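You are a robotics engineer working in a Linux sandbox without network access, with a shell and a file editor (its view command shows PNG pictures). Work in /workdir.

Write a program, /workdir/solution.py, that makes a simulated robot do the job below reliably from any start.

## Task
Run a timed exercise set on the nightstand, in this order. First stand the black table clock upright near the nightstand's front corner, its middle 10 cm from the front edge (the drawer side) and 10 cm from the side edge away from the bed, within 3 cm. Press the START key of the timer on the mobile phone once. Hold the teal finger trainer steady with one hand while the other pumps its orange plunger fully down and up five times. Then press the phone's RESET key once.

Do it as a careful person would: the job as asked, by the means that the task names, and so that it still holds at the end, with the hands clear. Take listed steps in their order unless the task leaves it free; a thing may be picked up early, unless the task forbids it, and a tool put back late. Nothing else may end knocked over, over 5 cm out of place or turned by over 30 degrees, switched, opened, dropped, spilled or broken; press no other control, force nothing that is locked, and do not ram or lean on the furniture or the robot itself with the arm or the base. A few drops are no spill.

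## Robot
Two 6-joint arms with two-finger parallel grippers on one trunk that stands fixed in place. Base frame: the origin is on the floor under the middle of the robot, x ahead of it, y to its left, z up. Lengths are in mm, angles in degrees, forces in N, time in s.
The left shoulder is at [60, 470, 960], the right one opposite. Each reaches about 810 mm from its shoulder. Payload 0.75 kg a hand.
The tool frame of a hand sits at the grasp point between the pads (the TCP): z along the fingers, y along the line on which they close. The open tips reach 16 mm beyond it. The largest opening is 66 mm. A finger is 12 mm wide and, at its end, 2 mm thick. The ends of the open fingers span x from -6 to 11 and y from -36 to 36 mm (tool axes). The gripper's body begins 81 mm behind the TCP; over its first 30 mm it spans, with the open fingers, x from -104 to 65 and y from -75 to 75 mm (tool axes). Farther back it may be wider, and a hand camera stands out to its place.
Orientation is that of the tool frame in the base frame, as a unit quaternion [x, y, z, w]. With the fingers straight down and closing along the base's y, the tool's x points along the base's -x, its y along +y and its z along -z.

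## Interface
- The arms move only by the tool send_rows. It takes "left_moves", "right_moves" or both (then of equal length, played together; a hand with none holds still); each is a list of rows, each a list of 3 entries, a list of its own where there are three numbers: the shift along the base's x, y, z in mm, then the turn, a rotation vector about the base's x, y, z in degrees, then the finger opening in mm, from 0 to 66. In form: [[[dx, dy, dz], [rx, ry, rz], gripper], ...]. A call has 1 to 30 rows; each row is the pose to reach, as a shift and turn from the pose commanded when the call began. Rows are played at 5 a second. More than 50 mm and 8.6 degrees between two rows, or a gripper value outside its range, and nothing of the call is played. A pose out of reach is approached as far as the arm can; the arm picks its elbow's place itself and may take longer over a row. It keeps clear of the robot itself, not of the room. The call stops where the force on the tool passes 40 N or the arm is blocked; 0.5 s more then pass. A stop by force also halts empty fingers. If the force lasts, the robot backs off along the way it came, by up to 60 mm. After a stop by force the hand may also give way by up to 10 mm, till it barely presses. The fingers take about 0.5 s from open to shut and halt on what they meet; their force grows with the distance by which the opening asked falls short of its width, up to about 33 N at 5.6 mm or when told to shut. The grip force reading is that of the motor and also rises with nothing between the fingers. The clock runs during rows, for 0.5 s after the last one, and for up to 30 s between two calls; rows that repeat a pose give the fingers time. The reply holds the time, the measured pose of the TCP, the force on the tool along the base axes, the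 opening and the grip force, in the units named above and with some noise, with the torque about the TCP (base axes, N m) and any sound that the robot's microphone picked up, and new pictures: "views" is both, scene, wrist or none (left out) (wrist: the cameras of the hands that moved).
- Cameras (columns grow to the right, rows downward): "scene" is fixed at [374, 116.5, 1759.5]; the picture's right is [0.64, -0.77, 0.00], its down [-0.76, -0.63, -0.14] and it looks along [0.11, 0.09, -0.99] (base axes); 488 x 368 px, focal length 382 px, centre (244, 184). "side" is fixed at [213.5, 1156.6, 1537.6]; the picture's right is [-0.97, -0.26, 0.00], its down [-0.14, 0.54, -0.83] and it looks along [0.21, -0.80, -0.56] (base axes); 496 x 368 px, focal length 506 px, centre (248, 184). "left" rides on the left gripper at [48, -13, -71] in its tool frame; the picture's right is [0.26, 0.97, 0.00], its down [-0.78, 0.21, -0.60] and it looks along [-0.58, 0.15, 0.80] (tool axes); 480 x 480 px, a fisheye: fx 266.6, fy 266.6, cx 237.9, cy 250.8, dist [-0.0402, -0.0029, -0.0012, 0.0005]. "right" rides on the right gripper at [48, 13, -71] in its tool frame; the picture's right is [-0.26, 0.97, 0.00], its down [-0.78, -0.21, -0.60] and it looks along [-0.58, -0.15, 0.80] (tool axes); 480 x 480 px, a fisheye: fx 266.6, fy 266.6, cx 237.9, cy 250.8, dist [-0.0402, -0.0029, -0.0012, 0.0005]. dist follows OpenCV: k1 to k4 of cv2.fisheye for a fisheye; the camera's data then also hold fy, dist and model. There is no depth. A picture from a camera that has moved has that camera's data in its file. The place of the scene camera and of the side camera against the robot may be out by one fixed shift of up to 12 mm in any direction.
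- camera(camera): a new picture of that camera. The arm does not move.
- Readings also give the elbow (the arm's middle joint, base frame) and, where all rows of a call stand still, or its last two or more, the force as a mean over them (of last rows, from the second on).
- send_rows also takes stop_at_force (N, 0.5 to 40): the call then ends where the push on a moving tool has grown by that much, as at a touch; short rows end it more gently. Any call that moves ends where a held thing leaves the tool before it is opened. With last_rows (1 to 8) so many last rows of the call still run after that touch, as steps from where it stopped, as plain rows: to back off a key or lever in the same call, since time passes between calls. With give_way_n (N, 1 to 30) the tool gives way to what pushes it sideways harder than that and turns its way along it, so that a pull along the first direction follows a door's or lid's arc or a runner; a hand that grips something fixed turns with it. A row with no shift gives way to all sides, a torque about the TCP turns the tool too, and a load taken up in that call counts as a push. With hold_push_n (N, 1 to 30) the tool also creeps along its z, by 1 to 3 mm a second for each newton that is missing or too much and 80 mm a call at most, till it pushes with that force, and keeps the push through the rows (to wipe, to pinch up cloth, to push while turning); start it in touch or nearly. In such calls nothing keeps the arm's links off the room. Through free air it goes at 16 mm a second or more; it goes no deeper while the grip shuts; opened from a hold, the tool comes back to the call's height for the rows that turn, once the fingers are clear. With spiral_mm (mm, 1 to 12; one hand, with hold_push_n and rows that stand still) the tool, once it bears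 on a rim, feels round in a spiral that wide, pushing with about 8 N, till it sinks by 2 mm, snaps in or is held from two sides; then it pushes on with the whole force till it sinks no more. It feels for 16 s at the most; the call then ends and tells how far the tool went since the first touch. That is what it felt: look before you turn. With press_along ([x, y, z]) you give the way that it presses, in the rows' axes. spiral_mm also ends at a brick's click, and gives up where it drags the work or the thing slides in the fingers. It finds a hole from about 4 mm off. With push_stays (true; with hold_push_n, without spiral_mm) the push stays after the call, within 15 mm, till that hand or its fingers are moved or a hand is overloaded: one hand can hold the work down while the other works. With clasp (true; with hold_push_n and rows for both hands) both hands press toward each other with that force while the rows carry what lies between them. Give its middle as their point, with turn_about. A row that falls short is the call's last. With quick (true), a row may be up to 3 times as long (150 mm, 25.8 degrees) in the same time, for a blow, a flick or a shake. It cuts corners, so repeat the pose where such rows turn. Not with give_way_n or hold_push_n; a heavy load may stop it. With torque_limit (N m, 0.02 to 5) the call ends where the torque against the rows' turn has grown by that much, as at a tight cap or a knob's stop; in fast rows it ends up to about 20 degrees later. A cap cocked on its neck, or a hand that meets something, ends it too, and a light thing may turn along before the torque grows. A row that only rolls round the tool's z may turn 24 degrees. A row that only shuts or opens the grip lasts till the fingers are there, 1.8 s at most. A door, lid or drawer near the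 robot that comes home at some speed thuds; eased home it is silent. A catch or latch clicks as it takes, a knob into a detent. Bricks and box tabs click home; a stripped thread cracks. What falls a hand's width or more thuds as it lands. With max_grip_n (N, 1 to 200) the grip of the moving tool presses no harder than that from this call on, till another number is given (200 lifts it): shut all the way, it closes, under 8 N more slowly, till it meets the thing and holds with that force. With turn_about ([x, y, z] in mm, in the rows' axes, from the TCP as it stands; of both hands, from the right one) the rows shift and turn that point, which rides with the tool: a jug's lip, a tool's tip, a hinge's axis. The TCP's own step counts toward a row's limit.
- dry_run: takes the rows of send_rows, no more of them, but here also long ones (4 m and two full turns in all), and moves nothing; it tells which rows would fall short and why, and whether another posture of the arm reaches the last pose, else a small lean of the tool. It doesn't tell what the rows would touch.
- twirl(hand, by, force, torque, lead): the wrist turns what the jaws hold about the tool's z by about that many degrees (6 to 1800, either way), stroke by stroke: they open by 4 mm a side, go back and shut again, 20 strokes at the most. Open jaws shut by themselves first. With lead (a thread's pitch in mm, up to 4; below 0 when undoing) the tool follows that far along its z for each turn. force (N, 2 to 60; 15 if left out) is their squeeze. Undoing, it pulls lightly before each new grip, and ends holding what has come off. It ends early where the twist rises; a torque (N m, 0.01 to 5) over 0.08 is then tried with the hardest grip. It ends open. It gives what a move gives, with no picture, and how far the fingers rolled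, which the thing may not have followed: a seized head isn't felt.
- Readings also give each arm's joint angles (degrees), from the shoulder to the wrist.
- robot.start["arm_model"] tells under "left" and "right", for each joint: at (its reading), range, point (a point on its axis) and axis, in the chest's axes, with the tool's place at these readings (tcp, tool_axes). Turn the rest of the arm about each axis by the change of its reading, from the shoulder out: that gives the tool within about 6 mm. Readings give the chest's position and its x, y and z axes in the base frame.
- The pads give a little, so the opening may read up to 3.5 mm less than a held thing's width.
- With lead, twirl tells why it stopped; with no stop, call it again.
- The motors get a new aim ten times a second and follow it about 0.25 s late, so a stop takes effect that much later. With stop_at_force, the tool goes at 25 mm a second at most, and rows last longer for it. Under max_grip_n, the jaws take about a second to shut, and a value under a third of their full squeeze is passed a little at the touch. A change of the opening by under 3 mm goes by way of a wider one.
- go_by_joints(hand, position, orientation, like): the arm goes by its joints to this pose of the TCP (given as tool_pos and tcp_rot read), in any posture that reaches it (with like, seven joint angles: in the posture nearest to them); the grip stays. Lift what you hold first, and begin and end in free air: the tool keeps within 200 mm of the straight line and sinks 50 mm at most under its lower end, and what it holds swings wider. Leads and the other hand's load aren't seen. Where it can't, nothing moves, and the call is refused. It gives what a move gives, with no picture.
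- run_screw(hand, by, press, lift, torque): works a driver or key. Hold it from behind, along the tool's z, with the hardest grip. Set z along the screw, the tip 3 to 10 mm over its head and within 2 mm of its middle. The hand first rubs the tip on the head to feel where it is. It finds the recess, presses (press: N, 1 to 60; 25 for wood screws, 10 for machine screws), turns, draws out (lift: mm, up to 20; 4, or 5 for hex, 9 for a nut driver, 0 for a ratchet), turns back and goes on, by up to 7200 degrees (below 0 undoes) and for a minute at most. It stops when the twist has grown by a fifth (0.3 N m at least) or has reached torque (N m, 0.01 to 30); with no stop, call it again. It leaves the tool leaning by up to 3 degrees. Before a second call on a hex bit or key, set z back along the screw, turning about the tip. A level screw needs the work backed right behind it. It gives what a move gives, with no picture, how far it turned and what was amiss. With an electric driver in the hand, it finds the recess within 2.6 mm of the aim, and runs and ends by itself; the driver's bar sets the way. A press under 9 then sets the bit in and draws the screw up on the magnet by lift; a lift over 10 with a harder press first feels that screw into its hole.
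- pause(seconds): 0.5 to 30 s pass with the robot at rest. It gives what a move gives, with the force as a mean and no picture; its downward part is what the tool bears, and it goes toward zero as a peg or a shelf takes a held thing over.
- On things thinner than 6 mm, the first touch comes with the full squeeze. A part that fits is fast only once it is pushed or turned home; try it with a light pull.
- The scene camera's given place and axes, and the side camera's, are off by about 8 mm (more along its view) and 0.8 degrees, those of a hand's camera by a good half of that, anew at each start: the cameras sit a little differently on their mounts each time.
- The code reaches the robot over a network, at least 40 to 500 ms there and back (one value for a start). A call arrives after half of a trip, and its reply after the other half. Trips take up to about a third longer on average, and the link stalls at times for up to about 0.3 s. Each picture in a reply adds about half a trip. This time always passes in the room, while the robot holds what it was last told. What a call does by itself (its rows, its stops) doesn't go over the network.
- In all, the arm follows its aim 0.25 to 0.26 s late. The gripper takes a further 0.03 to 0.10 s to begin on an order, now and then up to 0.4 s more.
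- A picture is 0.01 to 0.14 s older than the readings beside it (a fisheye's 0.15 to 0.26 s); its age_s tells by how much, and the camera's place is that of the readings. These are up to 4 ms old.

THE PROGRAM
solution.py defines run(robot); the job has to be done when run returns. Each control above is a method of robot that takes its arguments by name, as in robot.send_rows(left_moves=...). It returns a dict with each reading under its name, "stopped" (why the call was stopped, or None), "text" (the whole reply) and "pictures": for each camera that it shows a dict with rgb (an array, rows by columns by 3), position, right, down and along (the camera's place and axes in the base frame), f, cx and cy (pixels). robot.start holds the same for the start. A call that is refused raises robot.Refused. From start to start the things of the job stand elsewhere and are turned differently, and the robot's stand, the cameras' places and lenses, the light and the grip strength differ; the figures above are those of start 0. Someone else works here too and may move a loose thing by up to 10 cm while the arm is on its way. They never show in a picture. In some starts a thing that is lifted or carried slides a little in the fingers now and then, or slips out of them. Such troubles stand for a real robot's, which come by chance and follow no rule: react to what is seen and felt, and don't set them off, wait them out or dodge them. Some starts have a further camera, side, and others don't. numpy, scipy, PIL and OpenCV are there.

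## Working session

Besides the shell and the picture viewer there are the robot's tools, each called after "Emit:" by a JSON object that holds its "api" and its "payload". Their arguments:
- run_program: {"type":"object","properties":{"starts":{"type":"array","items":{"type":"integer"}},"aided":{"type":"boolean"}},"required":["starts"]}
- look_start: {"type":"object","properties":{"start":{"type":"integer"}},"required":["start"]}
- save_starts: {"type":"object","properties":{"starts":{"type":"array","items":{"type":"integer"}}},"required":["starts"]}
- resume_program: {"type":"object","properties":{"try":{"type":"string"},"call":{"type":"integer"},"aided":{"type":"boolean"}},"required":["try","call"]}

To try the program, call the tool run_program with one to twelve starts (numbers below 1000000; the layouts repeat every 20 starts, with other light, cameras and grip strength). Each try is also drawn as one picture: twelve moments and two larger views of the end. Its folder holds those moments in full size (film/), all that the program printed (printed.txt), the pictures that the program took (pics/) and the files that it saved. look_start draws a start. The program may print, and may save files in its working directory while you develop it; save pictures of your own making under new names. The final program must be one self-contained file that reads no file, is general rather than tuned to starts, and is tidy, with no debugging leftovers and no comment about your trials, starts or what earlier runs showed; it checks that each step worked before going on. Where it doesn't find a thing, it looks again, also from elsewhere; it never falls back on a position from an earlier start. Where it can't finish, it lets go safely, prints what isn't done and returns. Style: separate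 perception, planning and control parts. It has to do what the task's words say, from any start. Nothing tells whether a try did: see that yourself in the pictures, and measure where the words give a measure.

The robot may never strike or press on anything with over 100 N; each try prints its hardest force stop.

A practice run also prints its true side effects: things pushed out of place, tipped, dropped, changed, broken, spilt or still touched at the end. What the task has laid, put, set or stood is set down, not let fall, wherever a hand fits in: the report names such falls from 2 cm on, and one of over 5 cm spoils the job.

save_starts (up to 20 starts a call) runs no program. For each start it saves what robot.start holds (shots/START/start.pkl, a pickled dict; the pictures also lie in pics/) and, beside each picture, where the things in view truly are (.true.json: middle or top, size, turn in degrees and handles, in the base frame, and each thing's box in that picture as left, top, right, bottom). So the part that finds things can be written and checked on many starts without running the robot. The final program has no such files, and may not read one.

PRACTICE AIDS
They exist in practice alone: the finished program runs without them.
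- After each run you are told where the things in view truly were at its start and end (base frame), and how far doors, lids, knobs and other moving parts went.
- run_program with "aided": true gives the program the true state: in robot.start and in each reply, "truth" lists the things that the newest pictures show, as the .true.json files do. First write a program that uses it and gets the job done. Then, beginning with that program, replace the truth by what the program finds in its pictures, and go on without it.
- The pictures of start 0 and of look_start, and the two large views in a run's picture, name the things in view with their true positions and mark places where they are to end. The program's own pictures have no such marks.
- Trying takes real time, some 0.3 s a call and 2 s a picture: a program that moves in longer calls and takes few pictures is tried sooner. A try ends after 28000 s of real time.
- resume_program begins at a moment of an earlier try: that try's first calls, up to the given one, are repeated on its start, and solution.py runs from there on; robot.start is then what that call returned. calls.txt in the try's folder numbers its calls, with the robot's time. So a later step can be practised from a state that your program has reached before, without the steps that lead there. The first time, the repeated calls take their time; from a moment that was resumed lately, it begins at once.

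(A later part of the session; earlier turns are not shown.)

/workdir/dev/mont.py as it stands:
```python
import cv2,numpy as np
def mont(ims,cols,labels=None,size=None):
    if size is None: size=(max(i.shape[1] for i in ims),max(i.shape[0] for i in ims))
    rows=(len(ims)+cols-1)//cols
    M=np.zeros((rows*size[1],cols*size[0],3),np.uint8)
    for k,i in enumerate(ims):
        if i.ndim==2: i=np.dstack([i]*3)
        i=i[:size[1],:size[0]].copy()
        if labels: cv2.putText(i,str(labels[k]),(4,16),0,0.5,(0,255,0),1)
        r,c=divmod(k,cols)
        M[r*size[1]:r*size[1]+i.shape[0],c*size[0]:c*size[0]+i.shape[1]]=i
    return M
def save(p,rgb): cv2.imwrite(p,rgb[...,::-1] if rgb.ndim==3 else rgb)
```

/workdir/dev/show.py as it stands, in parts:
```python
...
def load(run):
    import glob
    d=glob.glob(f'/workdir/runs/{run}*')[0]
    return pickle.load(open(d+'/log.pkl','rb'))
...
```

```bash
cd /workdir && cat src/p3_plan.py src/p4_control.py src/p5_job.py
```

```text
# =============================================================================
# Planning: poses of the hands that are in reach and clear of things
# =============================================================================

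TIP = np.array([10., 0., 16.])  # the corner of the shut fingers that touches, in the tool frame
GRASP_HEIGHT = 100.
STANDOFF = 80.  # how far from the grasp the open hand takes its last look
HOVER = 30.  # how far above a thing the fingertips take their last look
TRAVEL_HEIGHT = TOP_HEIGHT + CLOCK_HEIGHT + 45
CARRY_LIFT = PLUNGER_TOP + 25
GOAL = np.array([100 - TOP_SIZE[0] / 2, TOP_SIZE[1] / 2 - 100, 0])

# Balls (x, y, z, radius) round a hand, with room for its errors.
FINGER_BALLS = np.array([(6, 1, 10, 7), (3, 4, -5, 13), (1, 9, -25, 21), (5, 12, -52, 30)], float)
BODY_BALLS = np.array([*((5, y, -99, 33) for y in (-54, -27, 0, 27, 54)), (50, 0, -76, 30), (-45, 0, -118, 28),
                       (-82, 0, -106, 36), (0, 0, -140, 42), (0, 0, -190, 46)], float)


def hand_axes(heading, tilt, roll=0):
    """Fingers that lean by tilt from straight down toward heading; unrolled, they close level."""
    return yawed(heading) @ rotation((0, 180 - tilt, 0)) @ yawed(roll)


class Arm:
    """The geometry of one arm."""

    def __init__(self, start, hand):
        model = start['arm_model'][hand]
        chest = Pose(start['chest position'], np.transpose(start['chest axes']))
        joints = chest.world([model['point'][1], model['point'][3], model['point'][5], model['tcp']])
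        self.shoulder = joints[0]
        self.upper_arm, self.forearm, self.hand = np.linalg.norm(np.diff(joints, axis=0), axis=1)

    def heading(self, point):
        return np.degrees(np.arctan2(point[1] - self.shoulder[1], point[0] - self.shoulder[0]))

    def wrist(self, pose):
        return pose.world((0, 0, -self.hand))

    def shoulder_axis(self, pose):
        return unit(np.cross(self.wrist(pose) - self.shoulder, UP))

    def elbow(self, pose):
        span = self.wrist(pose) - self.shoulder
        length = np.linalg.norm(span)
        cosine = (self.upper_arm ** 2 + length ** 2 - self.forearm ** 2) / (2 * self.upper_arm * length)
        turn = rotation(self.shoulder_axis(pose) * np.degrees(np.arccos(min(cosine, 1))))
        return self.shoulder + turn @ unit(span) * self.upper_arm

    def spare_reach(self, pose):
        return self.upper_arm + self.forearm - np.linalg.norm(self.wrist(pose) - self.shoulder)

    def strain(self, pose):
        """A cost for a nearly straight elbow, or for a wrist that is nearly straight or near its stop."""
        bend = np.degrees(np.arccos(unit(self.wrist(pose) - self.elbow(pose)) @ pose.axes[:, 2]))
        spare = self.spare_reach(pose)
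        return 0.2 * max(0, 65 - spare) + 0.6 * max(0, 35 - spare) + 5 * max(0, 10 - spare) + 0.5 * max(0, 18 - bend, 5 * (bend - 95))

    def swung(self, pose, rise):
        """The pose raised by the shoulder joint alone, so that the other joints' friction plays no part."""
        axis, span = self.shoulder_axis(pose), pose.position - self.shoulder
        radius = np.linalg.norm(np.cross(axis, span))
        turn = axis * np.degrees(np.arcsin((span[2] + rise) / radius) - np.arcsin(span[2] / radius))
        return pose.moved(rotation(turn) @ span - span, turn)

    def above(self, pose, height):
        """The pose raised till the fingertips are at that height: swung at first, then drawn back."""
        rise = max(0, height - pose.world(TIP)[2])
        pose = self.swung(pose, min(rise, HOVER))
        return pose.moved(pose.axes[:, 2] * max(0, rise - HOVER) / min(pose.axes[2, 2], -0.6))

    def balls(self, pose, gap=0):
        fingers = [np.c_[finger(FINGER_BALLS[:, :3], gap, side), FINGER_BALLS[:, 3]] for side in (-1, 1)]
        hand = np.vstack([*fingers, BODY_BALLS])
        forearm = np.linspace(self.wrist(pose), self.elbow(pose), 7)[1:]
        return np.vstack([np.c_[pose.world(hand[:, :3]), hand[:, 3]], np.c_[forearm, np.full(6, 45)]])


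def clearance(balls, things, touched=None):
    """The least room between the balls and the things, but for the part that is to be touched."""
    return min((part.distance(thing.local(balls[:, :3])) - balls[:, 3]).min()
               for thing in things for part in thing.parts if part.kind == 'solid' and part is not touched)


def crowding(room):
    return max(0, 12 - room) + 3 * max(0, 2 - room)


def touch_options(scene, hand, arm, points, touched):
    """Ways to come down on one of the points with shut fingers, as (cost, pose, balls), best first."""
    options = []
    for point, aside, tilt, roll in itertools.product(points, range(-60, 61, 20), range(15, 56, 8), (-50, -25, 0, 25, 50)):
        axes = hand_axes(arm.heading(point) + aside, tilt, roll)
        pose = Pose(point - axes @ TIP, axes)
        cost = arm.strain(scene.reading_for(pose, hand)) + 0.04 * abs(aside) + 0.05 * abs(roll) + 0.008 * (tilt - 20) ** 2
        if cost < 40:
            way = [pose, *(arm.above(pose, height) for height in np.linspace(point[2] + HOVER, TRAVEL_HEIGHT, 4))]
            balls = np.vstack([arm.balls(stage) for stage in way])
            options.append((cost + crowding(clearance(balls, scene.things.values(), touched)), pose, balls))
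    return sorted(options, key=lambda option: option[0])


def cheapest(options, what):
    """The plan of the best (cost, plan) option, if it is good enough."""
    cost, plan = min(options, key=lambda option: option[0], default=(np.inf, None))
    if cost > 80:
        raise Failure(f'no clear way in reach to {what}')
    return plan


def plan_key(scene, hand, arm, key):
    """The axes of the hand for pressing the key."""
    options = touch_options(scene, hand, arm, [scene.things['phone'].world(KEYS[key])], PHONE.parts[-1])
    return cheapest([(cost, pose.axes) for cost, pose, _ in options], f'the {key} key')


def plan_exercise(scene, arms, holder, pumper):
    """The spot on the trainer (its own frame) and the axes for holding it, and the axes for pumping."""
    trainer = scene.things['trainer']
    spots = trainer.world(block((-22, 0, 22), (-33, 33), (TRAINER_TOP,)))
    holds = touch_options(scene, holder, arms[holder], spots, TRAINER.parts[0])[:80]
    pumps = touch_options(scene, pumper, arms[pumper], [trainer.world(PLUNGER_TOP * UP)], TRAINER.parts[1])[:80]
    options = []
    for hold_cost, hold, _ in holds:
        holding = arms[holder].balls(hold)
        for pump_cost, pump, way in pumps:
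            pumping = np.vstack([way, arms[pumper].balls(pump.moved(-PLUNGER_TRAVEL * UP))])
            room = (cdist(holding[:, :3], pumping[:, :3]) - holding[:, 3:] - pumping[:, 3]).min()
            options.append((hold_cost + pump_cost + 2 * crowding(room), (trainer.local(hold.world(TIP)), hold.axes, pump.axes)))
    return cheapest(options, 'hold and pump the trainer')


def grasp_pose(clock, heading, tilt):
    """The hand across the clock's thickness, from the end that suits the heading."""
    return Pose(clock.world(GRASP_HEIGHT * UP), hand_axes(heading + wrapped(clock.pose[2] - heading, 180), tilt))


def plan_clock(scene, hand, arm):
    """The heading and tilt for grasping the clock, and the hand's pose for setting it down."""
    clock, nightstand = scene.things['clock'], scene.things['nightstand']
    others = [thing for thing in scene.things.values() if thing is not clock]
    foot = np.c_[filled(level(oblong(91, 57), 5)), np.zeros(len(filled(level(oblong(91, 57), 5))))]
    heading, options = arm.heading(clock.pose), []
    heading += wrapped(clock.pose[2] - heading, 180)
    for tilt in range(26, 69, 3):
        grasp = grasp_pose(clock, heading, tilt)
        grasp_cost = arm.strain(scene.reading_for(grasp, hand)) + crowding(clearance(arm.balls(grasp, 66), others))
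        for offset, aside in itertools.product([(0, 0), *circle(12)[::3]], range(-30, 31, 10)):
            place = nightstand.world(GOAL + (*offset, 0))
            placed = clock.at((*place[:2], arm.heading(place) + aside))
            pose = grasp_pose(placed, placed.pose[2], tilt)
            room = clearance(np.vstack([arm.balls(pose, 66), np.c_[placed.world(foot[:, :3]), foot[:, 3]]]), others)
            cost = arm.strain(scene.reading_for(pose, hand)) + crowding(room) + 0.8 * np.hypot(*offset)
            options.append((grasp_cost + cost + 0.1 * abs(placed.pose[2] - heading) + 0.1 * tilt, (heading, tilt, pose)))
    return cheapest(options, 'move the clock')


# =============================================================================
# Control: moving one hand
# =============================================================================

OPEN, SHUT = 66., 0.
SAG = 32.  # how far a rising arm stays under its command
CLOCK_SAG = 12.  # and how much farther with the clock in the hand


class Upset(Exception):
    """Something was not as expected; the step has to look again and start over."""


class Hand:
    """Moves one arm. Poses are true ones; commands are in the terms of the arm's readings."""

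    def __init__(self, robot, scene, name):
        self.robot, self.scene, self.name = robot, scene, name
        self.arm = Arm(robot.start, name)
        self.reply = robot.start
        self.command = self.reading
        self.opening = OPEN
        self.clicks = 0

    @property
    def reading(self):
        return read_pose(self.reply, self.name)

    @property
    def pose(self):
        return self.scene.true_pose(self.reading, self.name)

    @property
    def tip(self):
        return self.pose.world(TIP)

    @property
    def gap(self):
        return self.reply[self.name + '_finger_gap']

    @property
    def lag(self):
        """How far the hand stays above its command; it grows with the push on what it touches."""
        return self.reading.position[2] - self.command.position[2]

    def command_for(self, pose, rise=0.):
        return self.arm.swung(self.scene.reading_for(pose, self.name), rise)

    def play(self, commands, opening=None, pace=35., rest=1, look=False):
        """Goes through the commands on straight lines, at pace mm a row."""
        self.opening = self.opening if opening is None else opening
        path = []
        for start, end in zip([self.command, *commands], commands):
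            shift, turn = start.to(end)
            count = int(max(np.linalg.norm(shift) / pace, np.linalg.norm(turn) / 7)) + 1
            path += [start.moved(shift * k / count, turn * k / count) for k in range(1, count + 1)]
        path += path[-1:] * rest
        for first in range(0, len(path), 30):
            part = path[first:first + 30]
            rows = [[shift.tolist(), turn.tolist(), self.opening] for shift, turn in map(self.command.to, part)]
            views = 'wrist' if look and first + 30 >= len(path) else 'none'
            self.reply = self.robot.send_rows(**{self.name + '_moves': rows}, views=views)
            self.clicks += str(self.reply.get('heard')).count('click')
            self.command = self.reading if self.reply['stopped'] else part[-1]
            if self.reply['stopped']:
                raise Upset(f"the {self.name} hand was stopped: {self.reply['stopped']}")

    def swing(self, rise, **options):
        self.play([self.arm.swung(self.command, rise)], **options)

    def travel(self, pose, **options):
        """Rises clear of all things, then goes across to the pose."""
        way = [self.command_for(pose, SAG)]
        if self.tip[2] < TRAVEL_HEIGHT - 20:
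            clear = self.arm.above(self.pose, TRAVEL_HEIGHT)
            way[:0] = [self.arm.swung(self.command, self.lag + SAG + 15), self.command_for(clear, SAG)]
        self.play(way, **options)

    def check(self, name):
        """Tracks the named thing in the picture of the last move."""
        if not self.scene.track(self.reply, self.name, name):
            raise Upset(f'the {name} or a thing beside it is not where it was')

    def steer(self, name, miss, tolerance):
        """Shifts the hand, looking each time, till the miss that it measures is small."""
        for _ in range(8):
            self.check(name)
            if np.linalg.norm(miss()) < tolerance:
                return
            if np.linalg.norm(miss()) > 35:
                break
            self.play([self.command.moved(miss())], rest=2, look=True)
        raise Upset(f'the {self.name} hand does not settle at the {name}')

    def hover(self, name, spot, axes):
        """Brings the shut fingertips to where a swing down lands them on the spot of the named thing."""
        def target():
            return self.scene.things[name].world(spot)

        def above(height):
            return self.arm.above(Pose(target() - axes @ TIP, axes), height)

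        def miss():
            return (target() - self.arm.swung(self.pose, target()[2] - self.tip[2]).world(TIP)) * (1, 1, 0)

        self.travel(above(TRAVEL_HEIGHT), opening=SHUT, rest=2, look=True)
        self.check(name)
        self.play([self.command_for(above(target()[2] + height)) for height in (HOVER + 30, HOVER)], rest=2, look=True)
        free_lag = self.lag
        self.steer(name, miss, 2.)
        return free_lag


# =============================================================================
# Control: the job
# =============================================================================

# Poses from which the hands' cameras see the tabletop; the later ones serve for looking again.
LOOKOUTS = [{'left': Pose((300, 370, 1030), hand_axes(-55, 38)), 'right': Pose((340, -80, 1040), hand_axes(45, 27))},
            {'left': Pose((400, 330, 1010), hand_axes(-70, 35)), 'right': Pose((380, -60, 1000), hand_axes(30, 30))},
            {'left': Pose((260, 260, 1060), hand_axes(-35, 35)), 'right': Pose((400, -130, 1060), hand_axes(70, 32))}]
# Poses in which the open fingers stand out against the wall.
FINGER_CHECKS = {'left': [Pose((340, 330, 1040), hand_axes(heading, 55)) for heading in (-42, -25, -60)],
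                 'right': [Pose((370, -130, 1060), hand_axes(heading, 55)) for heading in (10, -5, 25)]}


class Job:
    def __init__(self, robot):
        self.robot, self.scene = robot, Scene()
        self.left, self.right = (Hand(robot, self.scene, name) for name in HANDS)
        self.hands = (self.left, self.right)
        self.strokes = 0

    def calibrate_cameras(self):
        for hand in self.hands:
            best = 0.
            for pose in FINGER_CHECKS[hand.name]:
                hand.travel(pose, opening=OPEN, rest=2, look=True)
                opened = hand.reply
                hand.play([hand.command], opening=SHUT, rest=4, look=True)
                mount, score = camera_mount(opened, hand.reply, hand.name)
                if score > best:
                    self.scene.mounts[hand.name], best = mount, score
                if best > 0.55:
                    break

    def look_around(self):
        for lookout in LOOKOUTS:
            for hand in self.hands:
                hand.travel(lookout[hand.name], opening=OPEN, rest=2)
            replies = {camera: self.robot.camera(camera=camera) for camera in self.robot.start['pictures']}
            missing = self.scene.survey({camera: {**self.right.reply, **reply} for camera, reply in replies.items()})
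            if not missing:
                return
        raise Failure('cannot find the ' + ' and the '.join(missing))

    def attempt(self, step, *arguments):
        """Runs the step; after an upset, it looks around and runs it again."""
        for _ in range(4):
            try:
                return step(*arguments)
            except Upset as upset:
                print(f'Looking again: {upset}.')
                self.look_around()
        raise Failure('too many upsets')

    def clock_miss(self):
        return np.linalg.norm(self.scene.things['clock'].pose[:2] - self.scene.things['nightstand'].world(GOAL)[:2])

    def grasp_clock(self, heading, tilt):
        hand = self.right

        def backed(distance):
            grasp = grasp_pose(self.scene.things['clock'], heading, tilt)
            return grasp.moved(-distance * grasp.axes[:, 2])

        def miss():
            across = backed(0).axes[:, 1]
            return across * (across @ (backed(0).position - hand.pose.position))

        hand.travel(backed(STANDOFF + 70), opening=OPEN, rest=2, look=True)
        hand.check('clock')
        hand.play([hand.command_for(backed(STANDOFF))], rest=2, look=True)
        hand.steer('clock', miss, 2.)
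        hand.play([hand.command.moved(*hand.pose.to(backed(0)))], pace=15, rest=2, look=True)
        hand.play([hand.command], opening=SHUT, rest=5, look=True)
        if not 38 < hand.gap < 58:
            raise Upset('the fingers did not close on the clock')

    def move_clock(self):
        hand = self.right
        if self.clock_miss() < 20:
            return
        heading, tilt, place = plan_clock(self.scene, hand.name, hand.arm)
        self.grasp_clock(heading, tilt)
        grasp = hand.pose
        held_at = grasp.local(self.scene.things['clock'].world(GRASP_HEIGHT * UP))
        upright_grasp = grasp_pose(self.scene.things['clock'], heading, tilt)
        place = Pose(place.position - place.axes @ held_at, place.axes @ upright_grasp.axes.T @ grasp.axes)
        sag = SAG + CLOCK_SAG
        hand.play([hand.arm.swung(hand.command, sag), hand.command_for(grasp.moved(CARRY_LIFT * UP), sag)], pace=20, look=True)
        over = hand.arm.above(place, place.world(TIP)[2] + CARRY_LIFT)
        hand.play([hand.command_for(over, sag)], pace=25, look=True)
        hand.play([hand.command_for(place, 35)], pace=15, rest=2, look=True)
        for _ in range(8):
            hand.swing(-6, pace=4, rest=2)
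        hand.play([hand.command], opening=OPEN, rest=3, look=True)
        self.look_around()
        if self.clock_miss() > 20:
            raise Upset('the clock stands off its place')

    def press_key(self, key):
        hand = self.left
        axes = plan_key(self.scene, hand.name, hand.arm, key)
        free_lag = hand.hover('phone', KEYS[key], axes)
        hand.clicks = 0
        while not hand.clicks and hand.lag < free_lag + 25:
            hand.swing(-max(hand.tip[2] - TOP_HEIGHT - KEYS[key][2], 4), pace=10, rest=1)
        hand.swing(hand.lag + SAG + HOVER, rest=2, look=True)
        if not hand.clicks:
            raise Upset(f'the {key} key did not click')

    def exercise(self):
        holder, pumper = self.right, self.left
        spot, holding, pumping = plan_exercise(self.scene, {hand.name: hand.arm for hand in self.hands}, holder.name, pumper.name)
        pumper.travel(LOOKOUTS[0][pumper.name])
        free_lag = holder.hover('trainer', spot, holding)
        while holder.lag < free_lag + 22:
            holder.swing(-max(holder.tip[2] - TOP_HEIGHT - TRAINER_TOP, 8), pace=10)
        holder.play([holder.command], look=True)
        free_lag = pumper.hover('trainer', PLUNGER_TOP * UP, pumping)
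        while pumper.lag < free_lag + 30:
            pumper.swing(-max(pumper.tip[2] - TOP_HEIGHT - PLUNGER_TOP, 6), pace=10)
        pumper.play([pumper.command], look=True)
        stroke = pumper.lag + SAG + PLUNGER_TRAVEL + 8
        for k in range(4):
            pumper.swing(stroke, look=k == 0)
            pumper.swing(-stroke, pace=20, look=k == 3)
        pumper.swing(stroke + 20, look=True)
        pumper.travel(LOOKOUTS[0][pumper.name])
        holder.travel(LOOKOUTS[0][holder.name], look=True)

    def run(self):
        self.calibrate_cameras()
        self.look_around()
        self.attempt(self.move_clock)
        self.attempt(self.press_key, 'START')
        self.attempt(self.exercise)
        self.attempt(self.press_key, 'RESET')
        self.left.travel(LOOKOUTS[0]['left'])


def run(robot):
    Job(robot).run()
```

```bash
cd /workdir && cat dev/build.sh dev/wrap.py dev/resume.py dev/ekey.py dev/e1.py dev/bar.py dev/screen.py dev/log.py dev/tplan.py dev/U.py dev/replay.py dev/show.py
```

```text
cd /workdir; if [ "$1" = final ]; then cat src/p*.py > solution.py; else cat src/p*.py dev/wrap.py $1 > solution.py; fi; python -m py_compile solution.py && wc -l solution.py; rm -rf __pycache__


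# ---- development logging ----
import pickle, sys, time, traceback
LOG = []
class Spy:
    def __init__(self, robot):
        self._r = robot; self.start = robot.start; self.Refused = robot.Refused; LOG.append(('start', robot.start))
    def __getattr__(self, name):
        f = getattr(self._r, name)
        def call(**kw):
            fr = sys._getframe(1); names = []; hand = None; job = None
            while fr is not None and not (fr.f_code.co_name == 'run' and 'robot' in fr.f_locals):
                me = fr.f_locals.get('self')
                if isinstance(me, Hand) and hand is None: hand = me; part = fr.f_locals.get('part')
                if isinstance(me, Job): job = me
                if fr.f_code.co_name not in ('play', 'attempt', '<dictcomp>', 'run'): names.append(fr.f_code.co_name)
                fr = fr.f_back
            r = f(**kw); d = dict(r); d['kw'] = kw
            if job:
                d['things'] = {n: t.pose.copy() for n, t in job.scene.things.items()}
                d['errors'] = dict(job.scene.errors); d['mounts'] = dict(job.scene.mounts)
            if hand and name == 'send_rows' and part: d['hand'] = hand.name; d['cmd'] = (part[-1].position, part[-1].axes)
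            LOG.append(('/'.join(names[::-1]), d))
            return r
        return call
_run = run
def run(robot):
    try: _run(Spy(robot))
    except Exception: traceback.print_exc(file=sys.stdout)
    finally: pickle.dump(LOG, open('log.pkl', 'wb'))

def resumed(robot, run, call):
    """Rebuilds the job's state at a logged call."""
    L = pickle.load(open(f'/workdir/runs/{run}/log.pkl', 'rb'))
    r = L[call][1]
    robot.start.setdefault('arm_model', L[0][1]['arm_model'])
    robot.start['arm_model'] = L[0][1]['arm_model']; robot.start['pictures'] = L[0][1]['pictures']
    job = Job(robot)
    job.scene.errors = dict(r['errors']); job.scene.mounts = dict(r['mounts'])
    job.scene.things = {m.name: m.at(r['things'][m.name]) for m in (PHONE, TRAINER, NIGHTSTAND, CLOCK) if m.name in r['things']}
    for tag, q in L[1:call + 1]:
        if 'hand' in q:
            hand = getattr(job, q['hand']); hand.command = Pose(*q['cmd']); hand.opening = q['kw'][q['hand'] + '_moves'][-1][2]
    return job
def digits(job):
    h = job.left; v = job.scene.view(h.reply, 'left', True); th = [t.at(t.pose) for t in job.scene.things.values()]
    fit([v], th, [], (10, 6, 4, 3)); ph = [t for t in th if t.name == 'phone'][0]; fit([v], th, [ph], (4, 3))
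    x, y = np.meshgrid(np.arange(4, 38, .5), np.arange(14, -16, -.5))
    px = v.project(ph.world(np.stack([x, y, 0 * x + 9.5], -1))); c = v.colours(px)[..., 1]
    return c / np.percentile(c, 80), v.usable[v.index(px)] > 0
def running(job):
    h = job.left; a, m = digits(job); h.play([h.command], rest=2, look=True); b, n = digits(job)
    return ((abs(a - b) > .45) & m & n).sum()
STATE = [False]
def raw(self, cmds, **kw):
    h = self; part = cmds
    rows = [[s.tolist(), t.tolist(), h.opening] for s, t in map(h.command.to, cmds)]
    h.reply = h.robot.send_rows(left_moves=rows, views='none', **kw); h.clicks += str(h.reply.get('heard')).count('click')
    h.command = cmds[-1]
    if h.reply['stopped']: h.command = h.arm.swung(h.command, h.lag)
Hand.raw = raw
def trials(job, geometry, methods, spot=(-1, 0, 0), opening=0):
    h = job.left; key = KEYS['START'] + spot
    target = lambda: job.scene.things['phone'].world(key)
    aside, tilt, roll = geometry
    axes = hand_axes(h.arm.heading(target()) + aside, tilt, roll)
    TIP[1] = np.sign(-axes[2, 1]) * (opening / 2 + 1.5) * (roll != 0)
    h.play([h.command_for(h.arm.above(Pose(target() - axes @ TIP, axes), 776), SAG + 10)], look=True, opening=opening)
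    assert 'reach' not in h.reply['text']
    def aim():
        job.scene.track(h.reply, 'left', 'phone')
        miss = (target() - h.arm.swung(h.pose, 745.5 - h.tip[2]).world(TIP)) * (1, 1, 0)
        return h.command.moved(miss * (np.linalg.norm(miss) > 1.2))
    for _ in range(2): h.play([aim()], look=True)
    out = {}; offs = []; print(h.reply['left_joint angles'][3:], end=' ')
    for name, gap, press in methods:
        h.clicks = 0
        c = aim(); h.play([h.arm.swung(c, -(-h.lag + 2 + h.tip[2] - 746.5 - gap))], pace=15, rest=1)
        resync = press(h)
        a = h.clicks; offs.append(job.scene.things['phone'].local(h.tip) - KEYS['START'])
        h.clicks = 0; h.swing(h.lag + SAG + 30 + 12 * bool(resync), pace=45, rest=1, look=True); b = h.clicks
        if resync: h.command = h.command.moved((h.lag + 31.5) * UP)
        n = running(job); now = n > 12
        out.setdefault(name, []).append('ok' if a + b == 1 and now != STATE[0] else f"{a}{b}{'t' if now != STATE[0] else '-'}")
        STATE[0] = now
    print(geometry, spot, opening, np.mean(offs, 0).round(1), np.std(offs, 0).round(1), '\n   ' + '\n   '.join(f"{k}: {' '.join(v)}" for k, v in out.items()))
def ramp(step, depth=9):
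    def press(h):
        total = h.tip[2] - 746.5 + depth; n = max(1, int(round(total / step)))
        h.play([h.arm.swung(h.command, -total / n * k) for k in range(1, n + 1)], pace=100, rest=2)
    return press
def hold(force):
    def press(h):
        way = unit(h.arm.swung(h.pose, -1).world(TIP) - h.tip)
        h.raw([h.command] * 7, hold_push_n=force, press_along=way.tolist()); return True
    return press
def stop(force, step):
    def press(h):
        h.raw([h.arm.swung(h.command, -step * k) for k in range(1, int(26 / step))], stop_at_force=force)
    return press
def safe(job, *a, **k):
    try: trials(job, *a, **k)
    except Upset as u: print(a[0], u)
def key_now(h): return [t['now'] for t in h.reply['truth'] if 'start' in t['name']][0]
def slides(job, geometry, spot=(-1, 0, 0), opening=0, extra=(0, 5)):
    h = job.left; key = KEYS['START'] + spot
    target = lambda: job.scene.things['phone'].world(key)
    aside, tilt, roll = geometry
    axes = hand_axes(h.arm.heading(target()) + aside, tilt, roll)
    TIP[1] = np.sign(-axes[2, 1]) * (opening / 2 + 1.5) * (roll != 0)
    h.play([h.command_for(h.arm.above(Pose(target() - axes @ TIP, axes), 776), SAG + 10)], look=True, opening=opening)
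    assert 'reach' not in h.reply['text']
    for _ in range(2):
        job.scene.track(h.reply, 'left', 'phone')
        h.play([h.command.moved((target() - h.arm.swung(h.pose, 745.5 - h.tip[2]).world(TIP)) * (1, 1, 0))], look=True)
    h.swing(-(-h.lag + 2 + h.tip[2] - 746.5 - 4), pace=15); h.clicks = 0
    while key_now(h) < .95 and h.lag < 15: h.swing(-1.5)
    ph = job.scene.things['phone']; y = ph.world((0, 1, 0)) - ph.world((0, 0, 0))
    print(geometry, opening, 'pressed', h.clicks, round(h.lag, 1), (ph.local(h.tip) - KEYS['START']).round(1))
    for e in extra:
        h.clicks = 0; h.swing(-e - 1); out = [h.clicks]
        for d, pace in ((14, 1), (-28, 1), (28, 4), (-28, 4), (28, 13), (-28, 13), (14, 13)):
            h.clicks = 0; h.play([h.command.moved(y * d)], pace=pace)
            out.append(f"{h.clicks}@{(ph.local(h.tip) - KEYS['START']).round(0)[:2]}{key_now(h)}")
        print('  ', round(h.lag), *out)
    h.swing(h.lag + SAG + 30, pace=45)
def creep(after=0, verbose=False):
    def press(h):
        z0 = h.tip[2]; trace = []; t0 = h.reply['time']
        for k in range(14):
            h.raw([h.command] * 8); trace.append(f"{h.tip[2] - 746.5:.1f}" + (f"/{key_now(h)}" if key_now(h) > 0 else '') + '*' * h.clicks)
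            if h.clicks: break
        if verbose: print(f"{z0 - 746.5:.1f} F{h.reply['left_contact_force'][0]:.0f}:", *trace)
        if after: h.swing(-after)
    return press
def creep2(after=0, wait=6):
    def press(h):
        for k in range(14):
            h.raw([h.command] * 12)
            if h.clicks: break
        h.raw([h.command] * int(5 * wait)); KEYNOW.append(key_now(h))
        if after: h.swing(-after)
    return press
KEYNOW = []
def _run(robot):
    job = resumed(robot, '010_start0', 35)
    Job.exp = exp; job.exp()
def exp(self):
    safe(self, (0, 36, 0), [('creep', 2, creep2(0)), ('creep+14', 2, creep2(14))] * 22, (-1.5, 0, 0))
    print(KEYNOW[::2], KEYNOW[1::2])
from replay import *
def bar(r,h='left'):
    sc=scene_at(r); v=sc.view(r,h,True); th=list(sc.things.values()); fit([v],th,[],(24,16,10,6,4,3)); fit([v],th,[sc.things['phone']],(6,4,3))
    x,y=np.meshgrid(np.arange(-50,40,.1),np.array([-14.6,-14.2,-13.8,-10.,-9.5])); P=sc.things['phone'].world(np.stack([x,y,0*x+9.5],-1))
    px=v.project(P); c=v.colours(px)[...,1]; ok=(v.usable[v.index(px)]>0).all(0)
    dark=(c[:3].mean(0)<0.6*np.percentile(c[3:][:,ok],80))&ok
    return x[0][dark].max() if dark.any() else np.nan, x[0][ok].min()
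if __name__=='__main__':
    import re
    L=load(sys.argv[1]); pat=sys.argv[2] if len(sys.argv)>2 else ''
    for i,(tag,r) in enumerate(L):
        if 'left' in r.get('pictures',{}) and 'phone' in r.get('things',{}) and re.search(pat,tag) and 'time' in r:
            print(i,r['time'],'%.1f (from %.0f)'%bar(r),end=' | ')
from replay import *
def screen(r,h='left',res=.45):
    sc=scene_at(r); v=sc.view(r,h,True); th=list(sc.things.values()); fit([v],th,[],(24,16,10,6,4,3)); fit([v],th,[sc.things['phone']],(6,4,3))
    x,y=np.meshgrid(np.arange(-70,70,res),np.arange(36,-36,-res)); P=sc.things['phone'].world(np.stack([x,y,0*x+9.5],-1))
    return v.colours(v.project(P)).clip(0,255).astype(np.uint8)
if __name__=='__main__':
    import re
    L=load(sys.argv[1]); pat=sys.argv[2] if len(sys.argv)>2 else ''; ims=[];lab=[]
    for i,(tag,r) in enumerate(L):
        if 'left' in r.get('pictures',{}) and 'phone' in r.get('things',{}) and re.search(pat,tag) and 'time' in r:
            ims.append(screen(r)); lab.append(f"{i} t={r['time']}")
    save('dev/a.png',mont(ims,4,lab))
from U import *
def show(run,pat='',lo=0,hi=999):
    import re
    for i,(tag,r) in enumerate(load(run)):
        if 'hand' not in r or not re.search(pat,tag) or not lo<=i<=hi: continue
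        h=r['hand']; p=read_pose(r,h); e=r['errors'][h]; tp=p.moved(e[:3],e[3:]); c=Pose(*r['cmd']); d,w=c.to(p)
        f=lambda v,k=1:' '.join(f'{x:6.{k}f}' for x in v)
        heard=[l for l in r['text'].split('\n') if 'heard' in l]
        now=[f"{t['name'][:9]}={t['now']}" for t in r.get('truth',[]) if t.get('now')]
        print(f"{i:3d} {r['time']:5.1f} {tag[-24:]:24s} {h[0]} tip{f(tp.world(TIP))} |lag{f(d)} |F{f(r[h+'_contact_force'],0)} g{r[h+'_finger_gap']:.1f}",*heard,*now,r['stopped'] or '','P' if r.get('pictures') else '')
if __name__=='__main__': show(sys.argv[1],*sys.argv[2:3],*map(int,sys.argv[3:]))
from U import *
import json,time
def layout(k):
    T={}
    for f in glob.glob(f'shots/{k}/pics/*.true.json'):
        for t in json.load(open(f))['things']: T[t['name']]=t
    if 'mobile phone' not in T: T['mobile phone']=dict(centre=np.array(T['nightstand top']['top'])+(14,-114,0),yaw=-45)
    return true_poses(T)
def desc(arm,pose):
    z=pose.axes[:,2]; h=np.degrees(np.arctan2(z[1],z[0])); t=np.degrees(np.arccos(-z[2]))
    roll=turn_between(np.eye(3),hand_axes(h,t).T@pose.axes)[2]
    bend=np.degrees(np.arccos(unit(arm.wrist(pose)-arm.elbow(pose))@z))
    return f"h{h:.0f}({h-arm.heading(pose.position):.0f}) t{t:.0f} r{roll:.0f} sp{arm.spare_reach(pose):.0f} b{bend:.0f}"
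if __name__=='__main__':
  start=pickle.load(open('shots/0/start.pkl','rb')); arms={h:Arm(start,h) for h in HANDS}
  for k in range(20):
    TP=layout(k); sc=Scene(); sc.things={m.name:m.at(TP[m.name]) for m in(PHONE,TRAINER,CLOCK,NIGHTSTAND)}
    t0=time.time(); h,t,pose=plan_clock(sc,'right',arms['right']); t1=time.time()
    s=f"{k} pick {desc(arms['right'],grasp_pose(sc.things['clock'],h,t))} | put {desc(arms['right'],pose)} off {np.linalg.norm(pose.position[:2]-sc.things['nightstand'].world(GOAL)[:2]):.0f}"
    sc.things['clock']=CLOCK.at((*pose.position[:2],np.degrees(np.arctan2(pose.axes[1,2],pose.axes[0,2]))))
    ax=plan_key(sc,'left',arms['left'],'START'); p=Pose(sc.things['phone'].world(KEYS['START'])-ax@TIP,ax); t2=time.time()
    s+=f" | key {desc(arms['left'],p)} c{clearance(arms['left'].balls(p),sc.things.values(),PHONE.parts[-1]):.0f}"
    spot,ha,pa=plan_exercise(sc,arms,'right','left'); tr=sc.things['trainer']; t3=time.time()
    H=Pose(tr.world(spot)-ha@TIP,ha); P=Pose(tr.world((0,0,49))-pa@TIP,pa); a=arms['right'].balls(H); b=arms['left'].balls(P)
    s+=f"\n    hold {spot[:2].round()} {desc(arms['right'],H)} c{clearance(a,sc.things.values(),TRAINER.parts[0]):.0f} | pump {desc(arms['left'],P)} c{clearance(b,[sc.things['clock']]):.0f} mutual {(cdist(a[:,:3],b[:,:3])-a[:,3:]-b[:,3]).min():.0f}  T {t1-t0:.1f} {t2-t1:.1f} {t3-t2:.1f}"
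    print(s)
from V import *
MOUNTS=pickle.load(open('dev/mounts.pkl','rb'))
def mkview(p,r,c,mount=np.zeros(6)):
    pos,A=camera_pose(p)
    if c in('scene','side'): v=View(p,pos,A,pos,np.zeros(6),[9,9,11,.6,.6,.6])
    else:
        t=read_pose(r,c); R=t.axes
        v=View(p,pos+R@mount[:3],R@rotation(mount[3:])@R.T@A,t.position,np.zeros(6),[6,6,6,3,3,3])
        for s in finger_shapes(r[c+'_finger_gap']): v.blank(t.world(filled(s)),4)
    v.name=c
    return v
def truth_of(run):
    T={}
    for tag,r in load(run):
        for t in r.get('truth',[]): T[t['name']]=t
    return T
def true_poses(T):
    f=lambda k:np.array((*T[k]['centre'][:2],T[k]['yaw']))
    top=np.array(T['nightstand top']['top'][:2])+np.array([.7071,-.7071])*158.9+np.array([.7071,.7071])*15.7
    return dict(nightstand=np.array((*top,45)),phone=f('mobile phone'),trainer=f('finger press trainer'),clock=f('table clock'))
def draw(v,things,k=1):
    im=cv2.resize(gam(v.image.clip(0,255)),None,fx=k,fy=k); im[cv2.resize(v.usable,None,fx=k,fy=k)==0]//=2
    for t in things:
        m=matched_outline(v,t,things,3)
        if m is None: continue
        for p,o,c in zip(m[1],m[3],m[4]): cv2.circle(im,(int((p[0]+.5)*k),int((p[1]+.5)*k)),1,(0,255,0) if c*np.exp(-(o/1.8)**2)>.4 else (255,0,0),-1 if k>1 else 0)
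    return im
from U import *
def scene_at(r):
    sc=Scene(); sc.errors=dict(r['errors']); sc.mounts=dict(r['mounts'])
    sc.things={m.name:m.at(r['things'][m.name]) for m in(PHONE,TRAINER,NIGHTSTAND,CLOCK) if m.name in r['things']}; return sc
def overlay(r,h):
    sc=scene_at(r); v=sc.view(r,h,True); th=list(sc.things.values()); fit([v],th,[],(24,16,10,6,4,3))
    return draw(v,th),f"{v.error.round(1)} "+' '.join(f"{t.name[:3]} {agreement([v],t,th):.2f}/{points_in_view(v,t,th)}" for t in th)
if __name__=='__main__':
    L=load(sys.argv[1]); ims=[];lab=[]
    for i in map(int,sys.argv[2:]):
        tag,r=L[i]; im,s=overlay(r,r['hand']); print(i,tag,s); ims.append(im); lab.append(i)
    save('dev/a.png',mont(ims,min(4,len(ims)),lab))
import sys,pickle; sys.path.insert(0,'/workdir/dev')
from mont import *
def load(run):
    import glob
    d=glob.glob(f'/workdir/runs/{run}*')[0]
    return pickle.load(open(d+'/log.pkl','rb'))
def pics(run,cams=('left','right')):
    return [(tag,c,p,r) for tag,r in load(run) for c,p in r.get('pictures',{}).items() if c in cams]
def gam(im,g=0.7): return (255*(im/255.)**g).astype(np.uint8)
```

```bash
cd /workdir && ls runs shots | head -80; ls runs/010*; cat runs/010*/calls.txt | head -100; python dev/log.py 010 | cut -c1-200 | head -100
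```

```text
runs:
002_start0
003_start0
003_start20
004_start0
005_start1
005_start3
005_start5
005_start6
006_start13
006_start14
006_start16
006_start17
006_start18
006_start19
006_start2
006_start4
006_start7
006_start9
007_start0
008_start0
009_start0
010_start0
011_start0
012_start0
013_start0
014_start0
015_start0
016_start0
017_start0
018_start0
019_start0
020_start0
021_start0
022_start0
023_start0
024_start0

shots:
0
1
10
11
12
13
14
15
16
17
18
19
2
3
4
5
6
7
8
9
calls.txt
film
film.png
log.pkl
pics
printed.txt
solution.py
1 3.2 s send_rows
2 5.5 s send_rows
3 8.8 s send_rows
4 11.0 s send_rows
5 13.3 s send_rows
6 15.8 s send_rows
7 16.0 s camera
8 16.3 s camera
9 16.7 s camera
10 17.0 s camera
11 25.9 s send_rows
12 27.8 s send_rows
13 30.4 s send_rows
14 32.6 s send_rows
15 35.3 s send_rows
16 38.3 s send_rows
17 41.2 s send_rows
18 42.8 s send_rows
19 44.4 s send_rows
20 45.9 s send_rows
21 47.4 s send_rows
22 48.9 s send_rows
23 50.5 s send_rows
24 52.0 s send_rows
25 53.6 s send_rows
26 56.1 s send_rows
27 57.6 s send_rows
28 61.1 s send_rows
29 61.3 s camera
30 61.7 s camera
31 62.0 s camera
32 62.4 s camera
33 72.1 s send_rows
34 74.9 s send_rows
35 76.4 s send_rows
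36 78.3 s send_rows
37 79.5 s send_rows
38 81.0 s send_rows
39 87.2 s send_rows
40 90.1 s send_rows
41 92.7 s send_rows
42 94.3 s send_rows
43 96.0 s send_rows
44 97.2 s send_rows
45 98.3 s send_rows
46 99.4 s send_rows
47 100.6 s send_rows
48 104.0 s send_rows
49 106.3 s send_rows
50 107.9 s send_rows
51 109.8 s send_rows
52 111.0 s send_rows
53 112.1 s send_rows
54 113.2 s send_rows
55 114.4 s send_rows
56 115.5 s send_rows
57 116.6 s send_rows
58 117.8 s send_rows
59 119.1 s send_rows
60 120.2 s send_rows
61 121.9 s send_rows
62 123.9 s send_rows
63 125.5 s send_rows
64 127.4 s send_rows
65 128.9 s send_rows
66 130.8 s send_rows
67 132.4 s send_rows
68 134.3 s send_rows
69 136.2 s send_rows
70 140.4 s send_rows
71 144.7 s send_rows
72 148.1 s send_rows
73 150.9 s send_rows
74 152.4 s send_rows
75 154.0 s send_rows
76 155.9 s send_rows
77 157.0 s send_rows
78 158.6 s send_rows
79 162.8 s send_rows
  1   3.2 calibrate_cameras/travel l tip 340.2  325.5 1056.8 |lag   3.4   -1.0    1.4 |F    11     -6      2 g65.9  P
  2   5.5 calibrate_cameras        l tip 339.5  325.5 1055.9 |lag   2.8   -1.0    0.6 |F    11      1      2 g0.0  P
  3   8.8 calibrate_cameras/travel r tip 375.6 -132.4 1070.6 |lag   1.7    3.1   -4.3 |F     6     14      4 g65.8  P
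  4  11.0 calibrate_cameras        r tip 375.2 -132.1 1070.6 |lag   1.3    3.3   -4.3 |F     6      9      1 g0.1  P
  5  13.3 look_around/travel       l tip 290.7  366.5 1043.1 |lag  -0.6   -1.6   -0.4 |F     5     -2     -8 g65.7  
  6  15.8 look_around/travel       r tip 333.6  -86.5 1055.6 |lag  -2.1   -1.2    2.5 |F   -10    -13    -10 g65.9  
 11  25.9 clock/grasp_clock/travel r tip 432.6 -127.8  931.3 |lag  -0.4    1.1    9.6 |F     3      3      6 g65.9  P
 12  27.8 move_clock/grasp_clock   r tip 480.6 -104.2  858.8 |lag  -3.7   -2.4    2.7 |F   -12     -8      4 g65.9  P
 13  30.4 move_clock/grasp_clock   r tip 545.7  -65.7  816.1 |lag  -3.7   -3.6    0.1 |F   -11    -11      7 g65.9  P
 14  32.6 move_clock/grasp_clock   r tip 546.0  -64.7  816.3 |lag  -3.3   -2.5    0.3 |F   -12    -11      4 g47.8  P
 15  35.3 move_clock               r tip 543.5  -63.9  921.4 |lag  -3.4   -0.6  -28.1 |F     8      9    -12 g47.8  P
 16  38.3 move_clock               r tip 352.3   89.2  925.9 |lag  -1.1   -3.8   -8.3 |F    -5    -19      1 g47.8  P
 17  41.2 move_clock               r tip 415.4  141.7  842.5 |lag  -4.5   -6.1   -9.0 |F    -9    -16      5 g47.8  P
 18  42.8 move_clock/swing         r tip 415.6  141.3  835.9 |lag  -4.0   -5.6   -9.5 |F    -6    -16      6 g47.8  
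 19  44.4 move_clock/swing         r tip 415.6  140.8  829.8 |lag  -3.5   -5.2   -9.5 |F    -8    -15      6 g47.8  
 20  45.9 move_clock/swing         r tip 415.8  140.0  824.1 |lag  -2.9   -5.1   -9.2 |F    -8    -18      5 g47.8  
 21  47.4 move_clock/swing         r tip 415.9  139.4  818.9 |lag  -2.5   -4.7   -8.3 |F    -7    -16      7 g47.8  
 22  48.9 move_clock/swing         r tip 415.8  139.6  818.6 |lag  -2.2   -3.5   -2.6 |F    -5    -11      6 g47.8  
 23  50.5 move_clock/swing         r tip 415.7  140.0  818.5 |lag  -1.8   -2.1    3.3 |F    -7    -14      7 g47.8  
 24  52.0 move_clock/swing         r tip 416.0  140.5  818.5 |lag  -1.1   -0.6    9.3 |F    -7    -15     10 g47.8  
 25  53.6 move_clock/swing         r tip 416.5  141.2  818.3 |lag  -0.2    1.2   15.0 |F    -7    -13     12 g47.8  
 26  56.1 move_clock               r tip 416.6  141.0  818.4 |lag  -0.1    1.1   15.1 |F    -1     -5      0 g65.4  P
 27  57.6 clock/look_around/travel l tip 291.7  368.6 1049.4 |lag   0.2    0.6    5.8 |F     1      3      3 g65.7  
 28  61.1 clock/look_around/travel r tip 335.6  -82.2 1039.7 |lag   0.3    3.6  -13.5 |F    -2     -1     -9 g65.4  
 33  72.1 press_key/hover/travel   l tip 531.7  154.2  945.6 |lag   0.8    4.0    0.5 |F   -14     11     -1 g0.0  P
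 34  74.9 press_key/hover          l tip 604.3  103.0  776.0 |lag  -1.8    3.7    0.5 |F   -17     12      2 g0.0  P
 35  76.4 press_key/hover/steer    l tip 606.7   99.5  775.8 |lag  -2.5    3.5    0.0 |F   -19     13      4 g0.0  P
 36  78.3 press_key/swing          l tip 600.0  103.6  746.8 |lag  -2.1    2.8    1.3 |F   -10      6      6 g0.0  
 37  79.5 press_key/swing          l tip 599.4  103.5  745.8 |lag  -1.6    2.0    4.3 |F    -3      2      7 g0.0 heard: click phone sta=1.0  
 38  81.0 press_key/swing          l tip 608.4   97.0  776.3 |lag  -6.8    5.3  -31.5 |F    -2      1     -8 g0.0  P
 39  87.2 exercise/travel          l tip 292.3  364.9 1047.9 |lag   1.1   -3.2    4.4 |F    11     -3      4 g0.0  
 40  90.1 exercise/hover/travel    r tip 404.5  -22.3  951.9 |lag  -1.4   -0.6    6.5 |F     1      3      7 g0.1  P
 41  92.7 exercise/hover           r tip 463.7   51.1  796.2 |lag  -3.6   -5.0   -2.8 |F   -14    -18      3 g0.1  P
 42  94.3 exercise/hover/steer     r tip 466.4   55.5  795.4 |lag  -3.8   -4.3   -2.5 |F   -15    -18      3 g0.1  P
 43  96.0 exercise/swing           r tip 463.3   51.9  773.0 |lag  -2.7   -2.8    1.7 |F    -3     -2      5 g0.1  
 44  97.2 exercise/swing           r tip 463.1   50.2  768.5 |lag  -1.5   -2.8    5.2 |F   -13    -17      6 g0.1  
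 45  98.3 exercise/swing           r tip 463.5   50.7  768.3 |lag   0.1   -0.5   13.0 |F   -10    -11     12 g0.1  
 46  99.4 exercise/swing           r tip 463.7   50.8  768.4 |lag   1.7    1.5   21.1 |F    -9    -12     14 g0.1  
 47 100.6 exercise                 r tip 463.6   50.8  768.4 |lag   1.7    1.6   21.1 |F    -8    -12     13 g0.1  P
 48 104.0 exercise/hover/travel    l tip 516.7   97.9  945.7 |lag  -0.5    1.3    0.9 |F   -22     12     -3 g0.0  P
 49 106.3 exercise/hover           l tip 505.8   51.0  829.8 |lag  -3.1    4.6    0.8 |F   -19     13      2 g0.0  P
 50 107.9 exercise/hover/steer     l tip 509.6   46.7  828.8 |lag  -2.7    3.5    0.3 |F   -22     15      1 g0.0  P
 51 109.8 exercise/swing           l tip 504.5   50.7  799.9 |lag  -1.8    3.0    1.0 |F   -22     15      3 g0.0  
 52 111.0 exercise/swing           l tip 504.7   50.5  799.7 |lag  -0.4    2.0    6.8 |F     1     -0      8 g0.0  
 53 112.1 exercise/swing           l tip 504.8   50.3  796.8 |lag   0.9    0.9    9.9 |F   -12      9      8 g0.0 trainer p=2.7  
 54 113.2 exercise/swing           l tip 504.5   50.5  793.6 |lag   1.9    0.3   12.7 |F   -13     10     10 g0.0 trainer p=5.7  
 55 114.4 exercise/swing           l tip 504.8   50.7  790.8 |lag   3.6   -0.4   15.9 |F   -16     12     10 g0.0 trainer p=8.6  
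 56 115.5 exercise/swing           l tip 504.9   50.5  789.1 |lag   5.1   -1.6   20.2 |F     8     -2     13 g0.0 trainer p=10.1  
 57 116.6 exercise/swing           l tip 504.4   50.7  786.5 |lag   6.1   -2.3   23.6 |F    -9      8     14 g0.0 trainer p=12.6  
 58 117.8 exercise/swing           l tip 505.0   50.4  784.0 |lag   8.2   -3.5   27.1 |F   -12      8     15 g0.0 trainer p=15.0  
 59 119.1 exercise/swing           l tip 505.0   50.4  783.9 |lag   9.9   -4.6   32.9 |F   -10     10     20 g0.0 trainer p=15.0  
 60 120.2 exercise                 l tip 505.0   50.4  783.9 |lag   9.9   -4.6   32.9 |F    -6      8     19 g0.0 trainer p=15.0  P
 61 121.9 exercise/swing           l tip 506.9   47.4  809.7 |lag  -6.0    4.2  -29.0 |F     5     -3     -8 g0.0  P
 62 123.9 exercise/swing           l tip 504.7   49.6  783.9 |lag   9.4   -5.4   33.0 |F   -11      8     18 g0.0 trainer p=15.0  
 63 125.5 exercise/swing           l tip 508.1   47.5  808.5 |lag  -4.8    4.3  -30.2 |F     0     -1     -8 g0.0  
 64 127.4 exercise/swing           l tip 505.0   49.9  783.8 |lag   9.7   -5.1   32.9 |F     5     -2     18 g0.0 trainer p=15.0  
 65 128.9 exercise/swing           l tip 506.3   45.7  809.8 |lag  -6.7    2.5  -28.9 |F     1     -0     -9 g0.0  
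 66 130.8 exercise/swing           l tip 502.6   48.5  784.0 |lag   7.4   -6.5   33.0 |F   -15     12     20 g0.0 trainer p=15.0  
 67 132.4 exercise/swing           l tip 506.2   47.5  807.3 |lag  -6.8    4.3  -31.4 |F     6     -4     -8 g0.0  
 68 134.3 exercise/swing           l tip 503.3   48.9  783.9 |lag   8.3   -6.1   32.9 |F   -17     14     20 g0.0 trainer p=15.0  P
 69 136.2 exercise/swing           l tip 510.8   44.1  827.5 |lag  -5.0    2.9  -31.1 |F    -0      0     -8 g0.0  P
 70 140.4 exercise/travel          l tip 295.4  369.4 1047.0 |lag   3.9    1.0    3.5 |F    11     -4      4 g0.0  
 71 144.7 exercise/travel          r tip 337.2  -85.9 1039.1 |lag   1.8    0.1  -14.1 |F     1     -1     -8 g0.1  P
 72 148.1 press_key/hover/travel   l tip 548.9  213.3  945.2 |lag  -3.3    0.6   -0.1 |F    -8      4      2 g0.0  P
 73 150.9 press_key/hover          l tip 624.7  123.9  774.9 |lag  -2.4    2.0   -0.7 |F   -18      9      6 g0.0  P
 74 152.4 press_key/hover/steer    l tip 626.7  119.0  775.2 |lag  -3.5    0.5   -0.2 |F   -19      9      6 g0.0  P
 75 154.0 press_key/hover/steer    l tip 628.0  119.6  774.8 |lag  -3.7   -0.4   -0.3 |F   -13      5      5 g0.0  P
 76 155.9 press_key/swing          l tip 621.8  123.5  748.1 |lag  -2.2    0.3    2.4 |F    -4      2      5 g0.0  
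 77 157.0 press_key/swing          l tip 621.5  123.6  746.1 |lag  -1.4   -0.0    4.4 |F    -4      1      7 g0.0 heard: click phone res=0.6  
 78 158.6 press_key/swing          l tip 629.8  120.4  777.7 |lag  -8.4    4.4  -30.5 |F    -1     -1     -9 g0.0 heard: click  PTraceback (most recent call last):
  File "/workdir/dev/log.py", line 11, in <module>
    if __name__=='__main__': show(sys.argv[1],*sys.argv[2:3],*map(int,sys.argv[3:]))
                             ~~~~^^^^^^^^^^^^^^^^^^^^^^^^^^^^^^^^^^^^^^^^^^^^^^^^^^^
  File "/workdir/dev/log.py", line 6, in show
    h=r['hand']; p=read_pose(r,h); e=r['errors'][h]; tp=p.moved(e[:3],e[3:]); c=Pose(*r['cmd']); d,w=c.to(p)
                                     ~^^^^^^^^^^
KeyError: 'errors'
```

```bash
cd /workdir
python - <<'E'
import sys; sys.path.insert(0,'dev')
from show import *
L=load('010')
r=L[0][1]
print([k for k in r if k!='pictures'])
for t in r['truth']: print(t)
print(L[37][1]['text'])
E
cat runs/010_start0/printed.txt
```

```text
['stopped', 'text', 'time', 'left_tool_pos', 'left_tcp_rot', 'left_contact_force', 'left_wrist_torque', 'left_finger_gap', 'left_gripper_force', 'left_joint angles', 'left_elbow', 'right_tool_pos', 'right_tcp_rot', 'right_contact_force', 'right_wrist_torque', 'right_finger_gap', 'right_gripper_force', 'right_joint angles', 'right_elbow', 'chest position', 'chest axes', 'truth', 'arm_model']
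{'name': 'table clock', 'centre': [538.0, -73.0, 802.0], 'size': [92.0, 58.0, 135.0], 'yaw': -149.0, 'tilt': 0, 'foot_top_z': [735.0, 870.0]}
{'name': 'nightstand top', 'top': [559.0, 262.0, 735.0], 'size': [560.0, 180.0], 'yaw': -135.0}
{'name': 'phone start key', 'centre': [600.0, 101.0, 745.0], 'handles': [[600.0, 101.0, 746.0]], 'moves': 'slides', 'axis': [0.0, 0.0, -1.0], 'now': -0.0, 'shut_open': [0.0, 1.0]}
{'name': 'finger press trainer', 'centre': [503.0, 47.0, 752.0], 'size': [75.0, 95.0, 34.0], 'yaw': -123.0, 'tilt': 0, 'foot_top_z': [735.0, 769.0]}
{'name': 'trainer plunger', 'centre': [503.0, 47.0, 788.0], 'handles': [[503.0, 47.0, 800.0]], 'moves': 'slides', 'axis': [0.0, 0.0, -1.0], 'now': -0.0, 'shut_open': [0.0, 15.0]}
{'name': 'phone reset key', 'centre': [620.0, 121.0, 745.0], 'handles': [[620.0, 121.0, 746.0]], 'moves': 'slides', 'axis': [0.0, 0.0, -1.0], 'now': -0.0, 'shut_open': [0.0, 1.0]}
{'name': 'mobile phone', 'centre': [573.0, 148.0, 740.0], 'size': [134.0, 67.0, 10.0], 'yaw': -45.0, 'tilt': 0, 'foot_top_z': [735.0, 745.0]}
{'name': 'bedside lamp switch', 'centre': [709.0, 197.0, 782.0], 'moves': 'slides', 'axis': [0.0, 0.0, -1.0], 'now': -0.0, 'shut_open': [0.0, 4.0]}
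{'name': 'bedside lamp', 'centre': [799.0, 177.0, 1132.0], 'size': [436.0, 436.0, 794.0], 'yaw': -135.0, 'tilt': 0, 'foot_top_z': [735.0, 1529.0]}
time: 79.5
left_tool_pos: [600.6, 101.4, 766.9]
left_tcp_rot: [0.281, 0.917, -0.091, 0.268]
left_contact_force: [-3.0, 2.2, 6.7]
left_wrist_torque: [0.29, 0.24, -0.04]
left_finger_gap: 0.0
left_gripper_force: 26.5
left_joint angles: [34.0, 56.2, 0.0, 62.3, 2.1, 28.7, -1.7]
left_elbow: [293.1, 312.2, 1077.9]
right_tool_pos: [333.7, -80.0, 1064.8]
right_tcp_rot: [-0.369, 0.895, 0.115, 0.224]
right_contact_force: [3.5, 4.0, -0.8]
right_wrist_torque: [0.05, 0.06, -0.01]
right_finger_gap: 65.4
right_gripper_force: 0.0
right_joint angles: [56.3, 3.9, 0.0, 89.1, -3.9, 58.0, 12.6]
right_elbow: [102.2, -402.0, 1255.0]
left joints allow a turn about the tool's z of: [170.0, -170.0]
chest position: [0.1, 0.0, 960.2]
chest axes: [[1.0, 0.0, 0.0], [0.0, 1.0, 0.0], [0.0, 0.0, 1.0]]
heard: click
```

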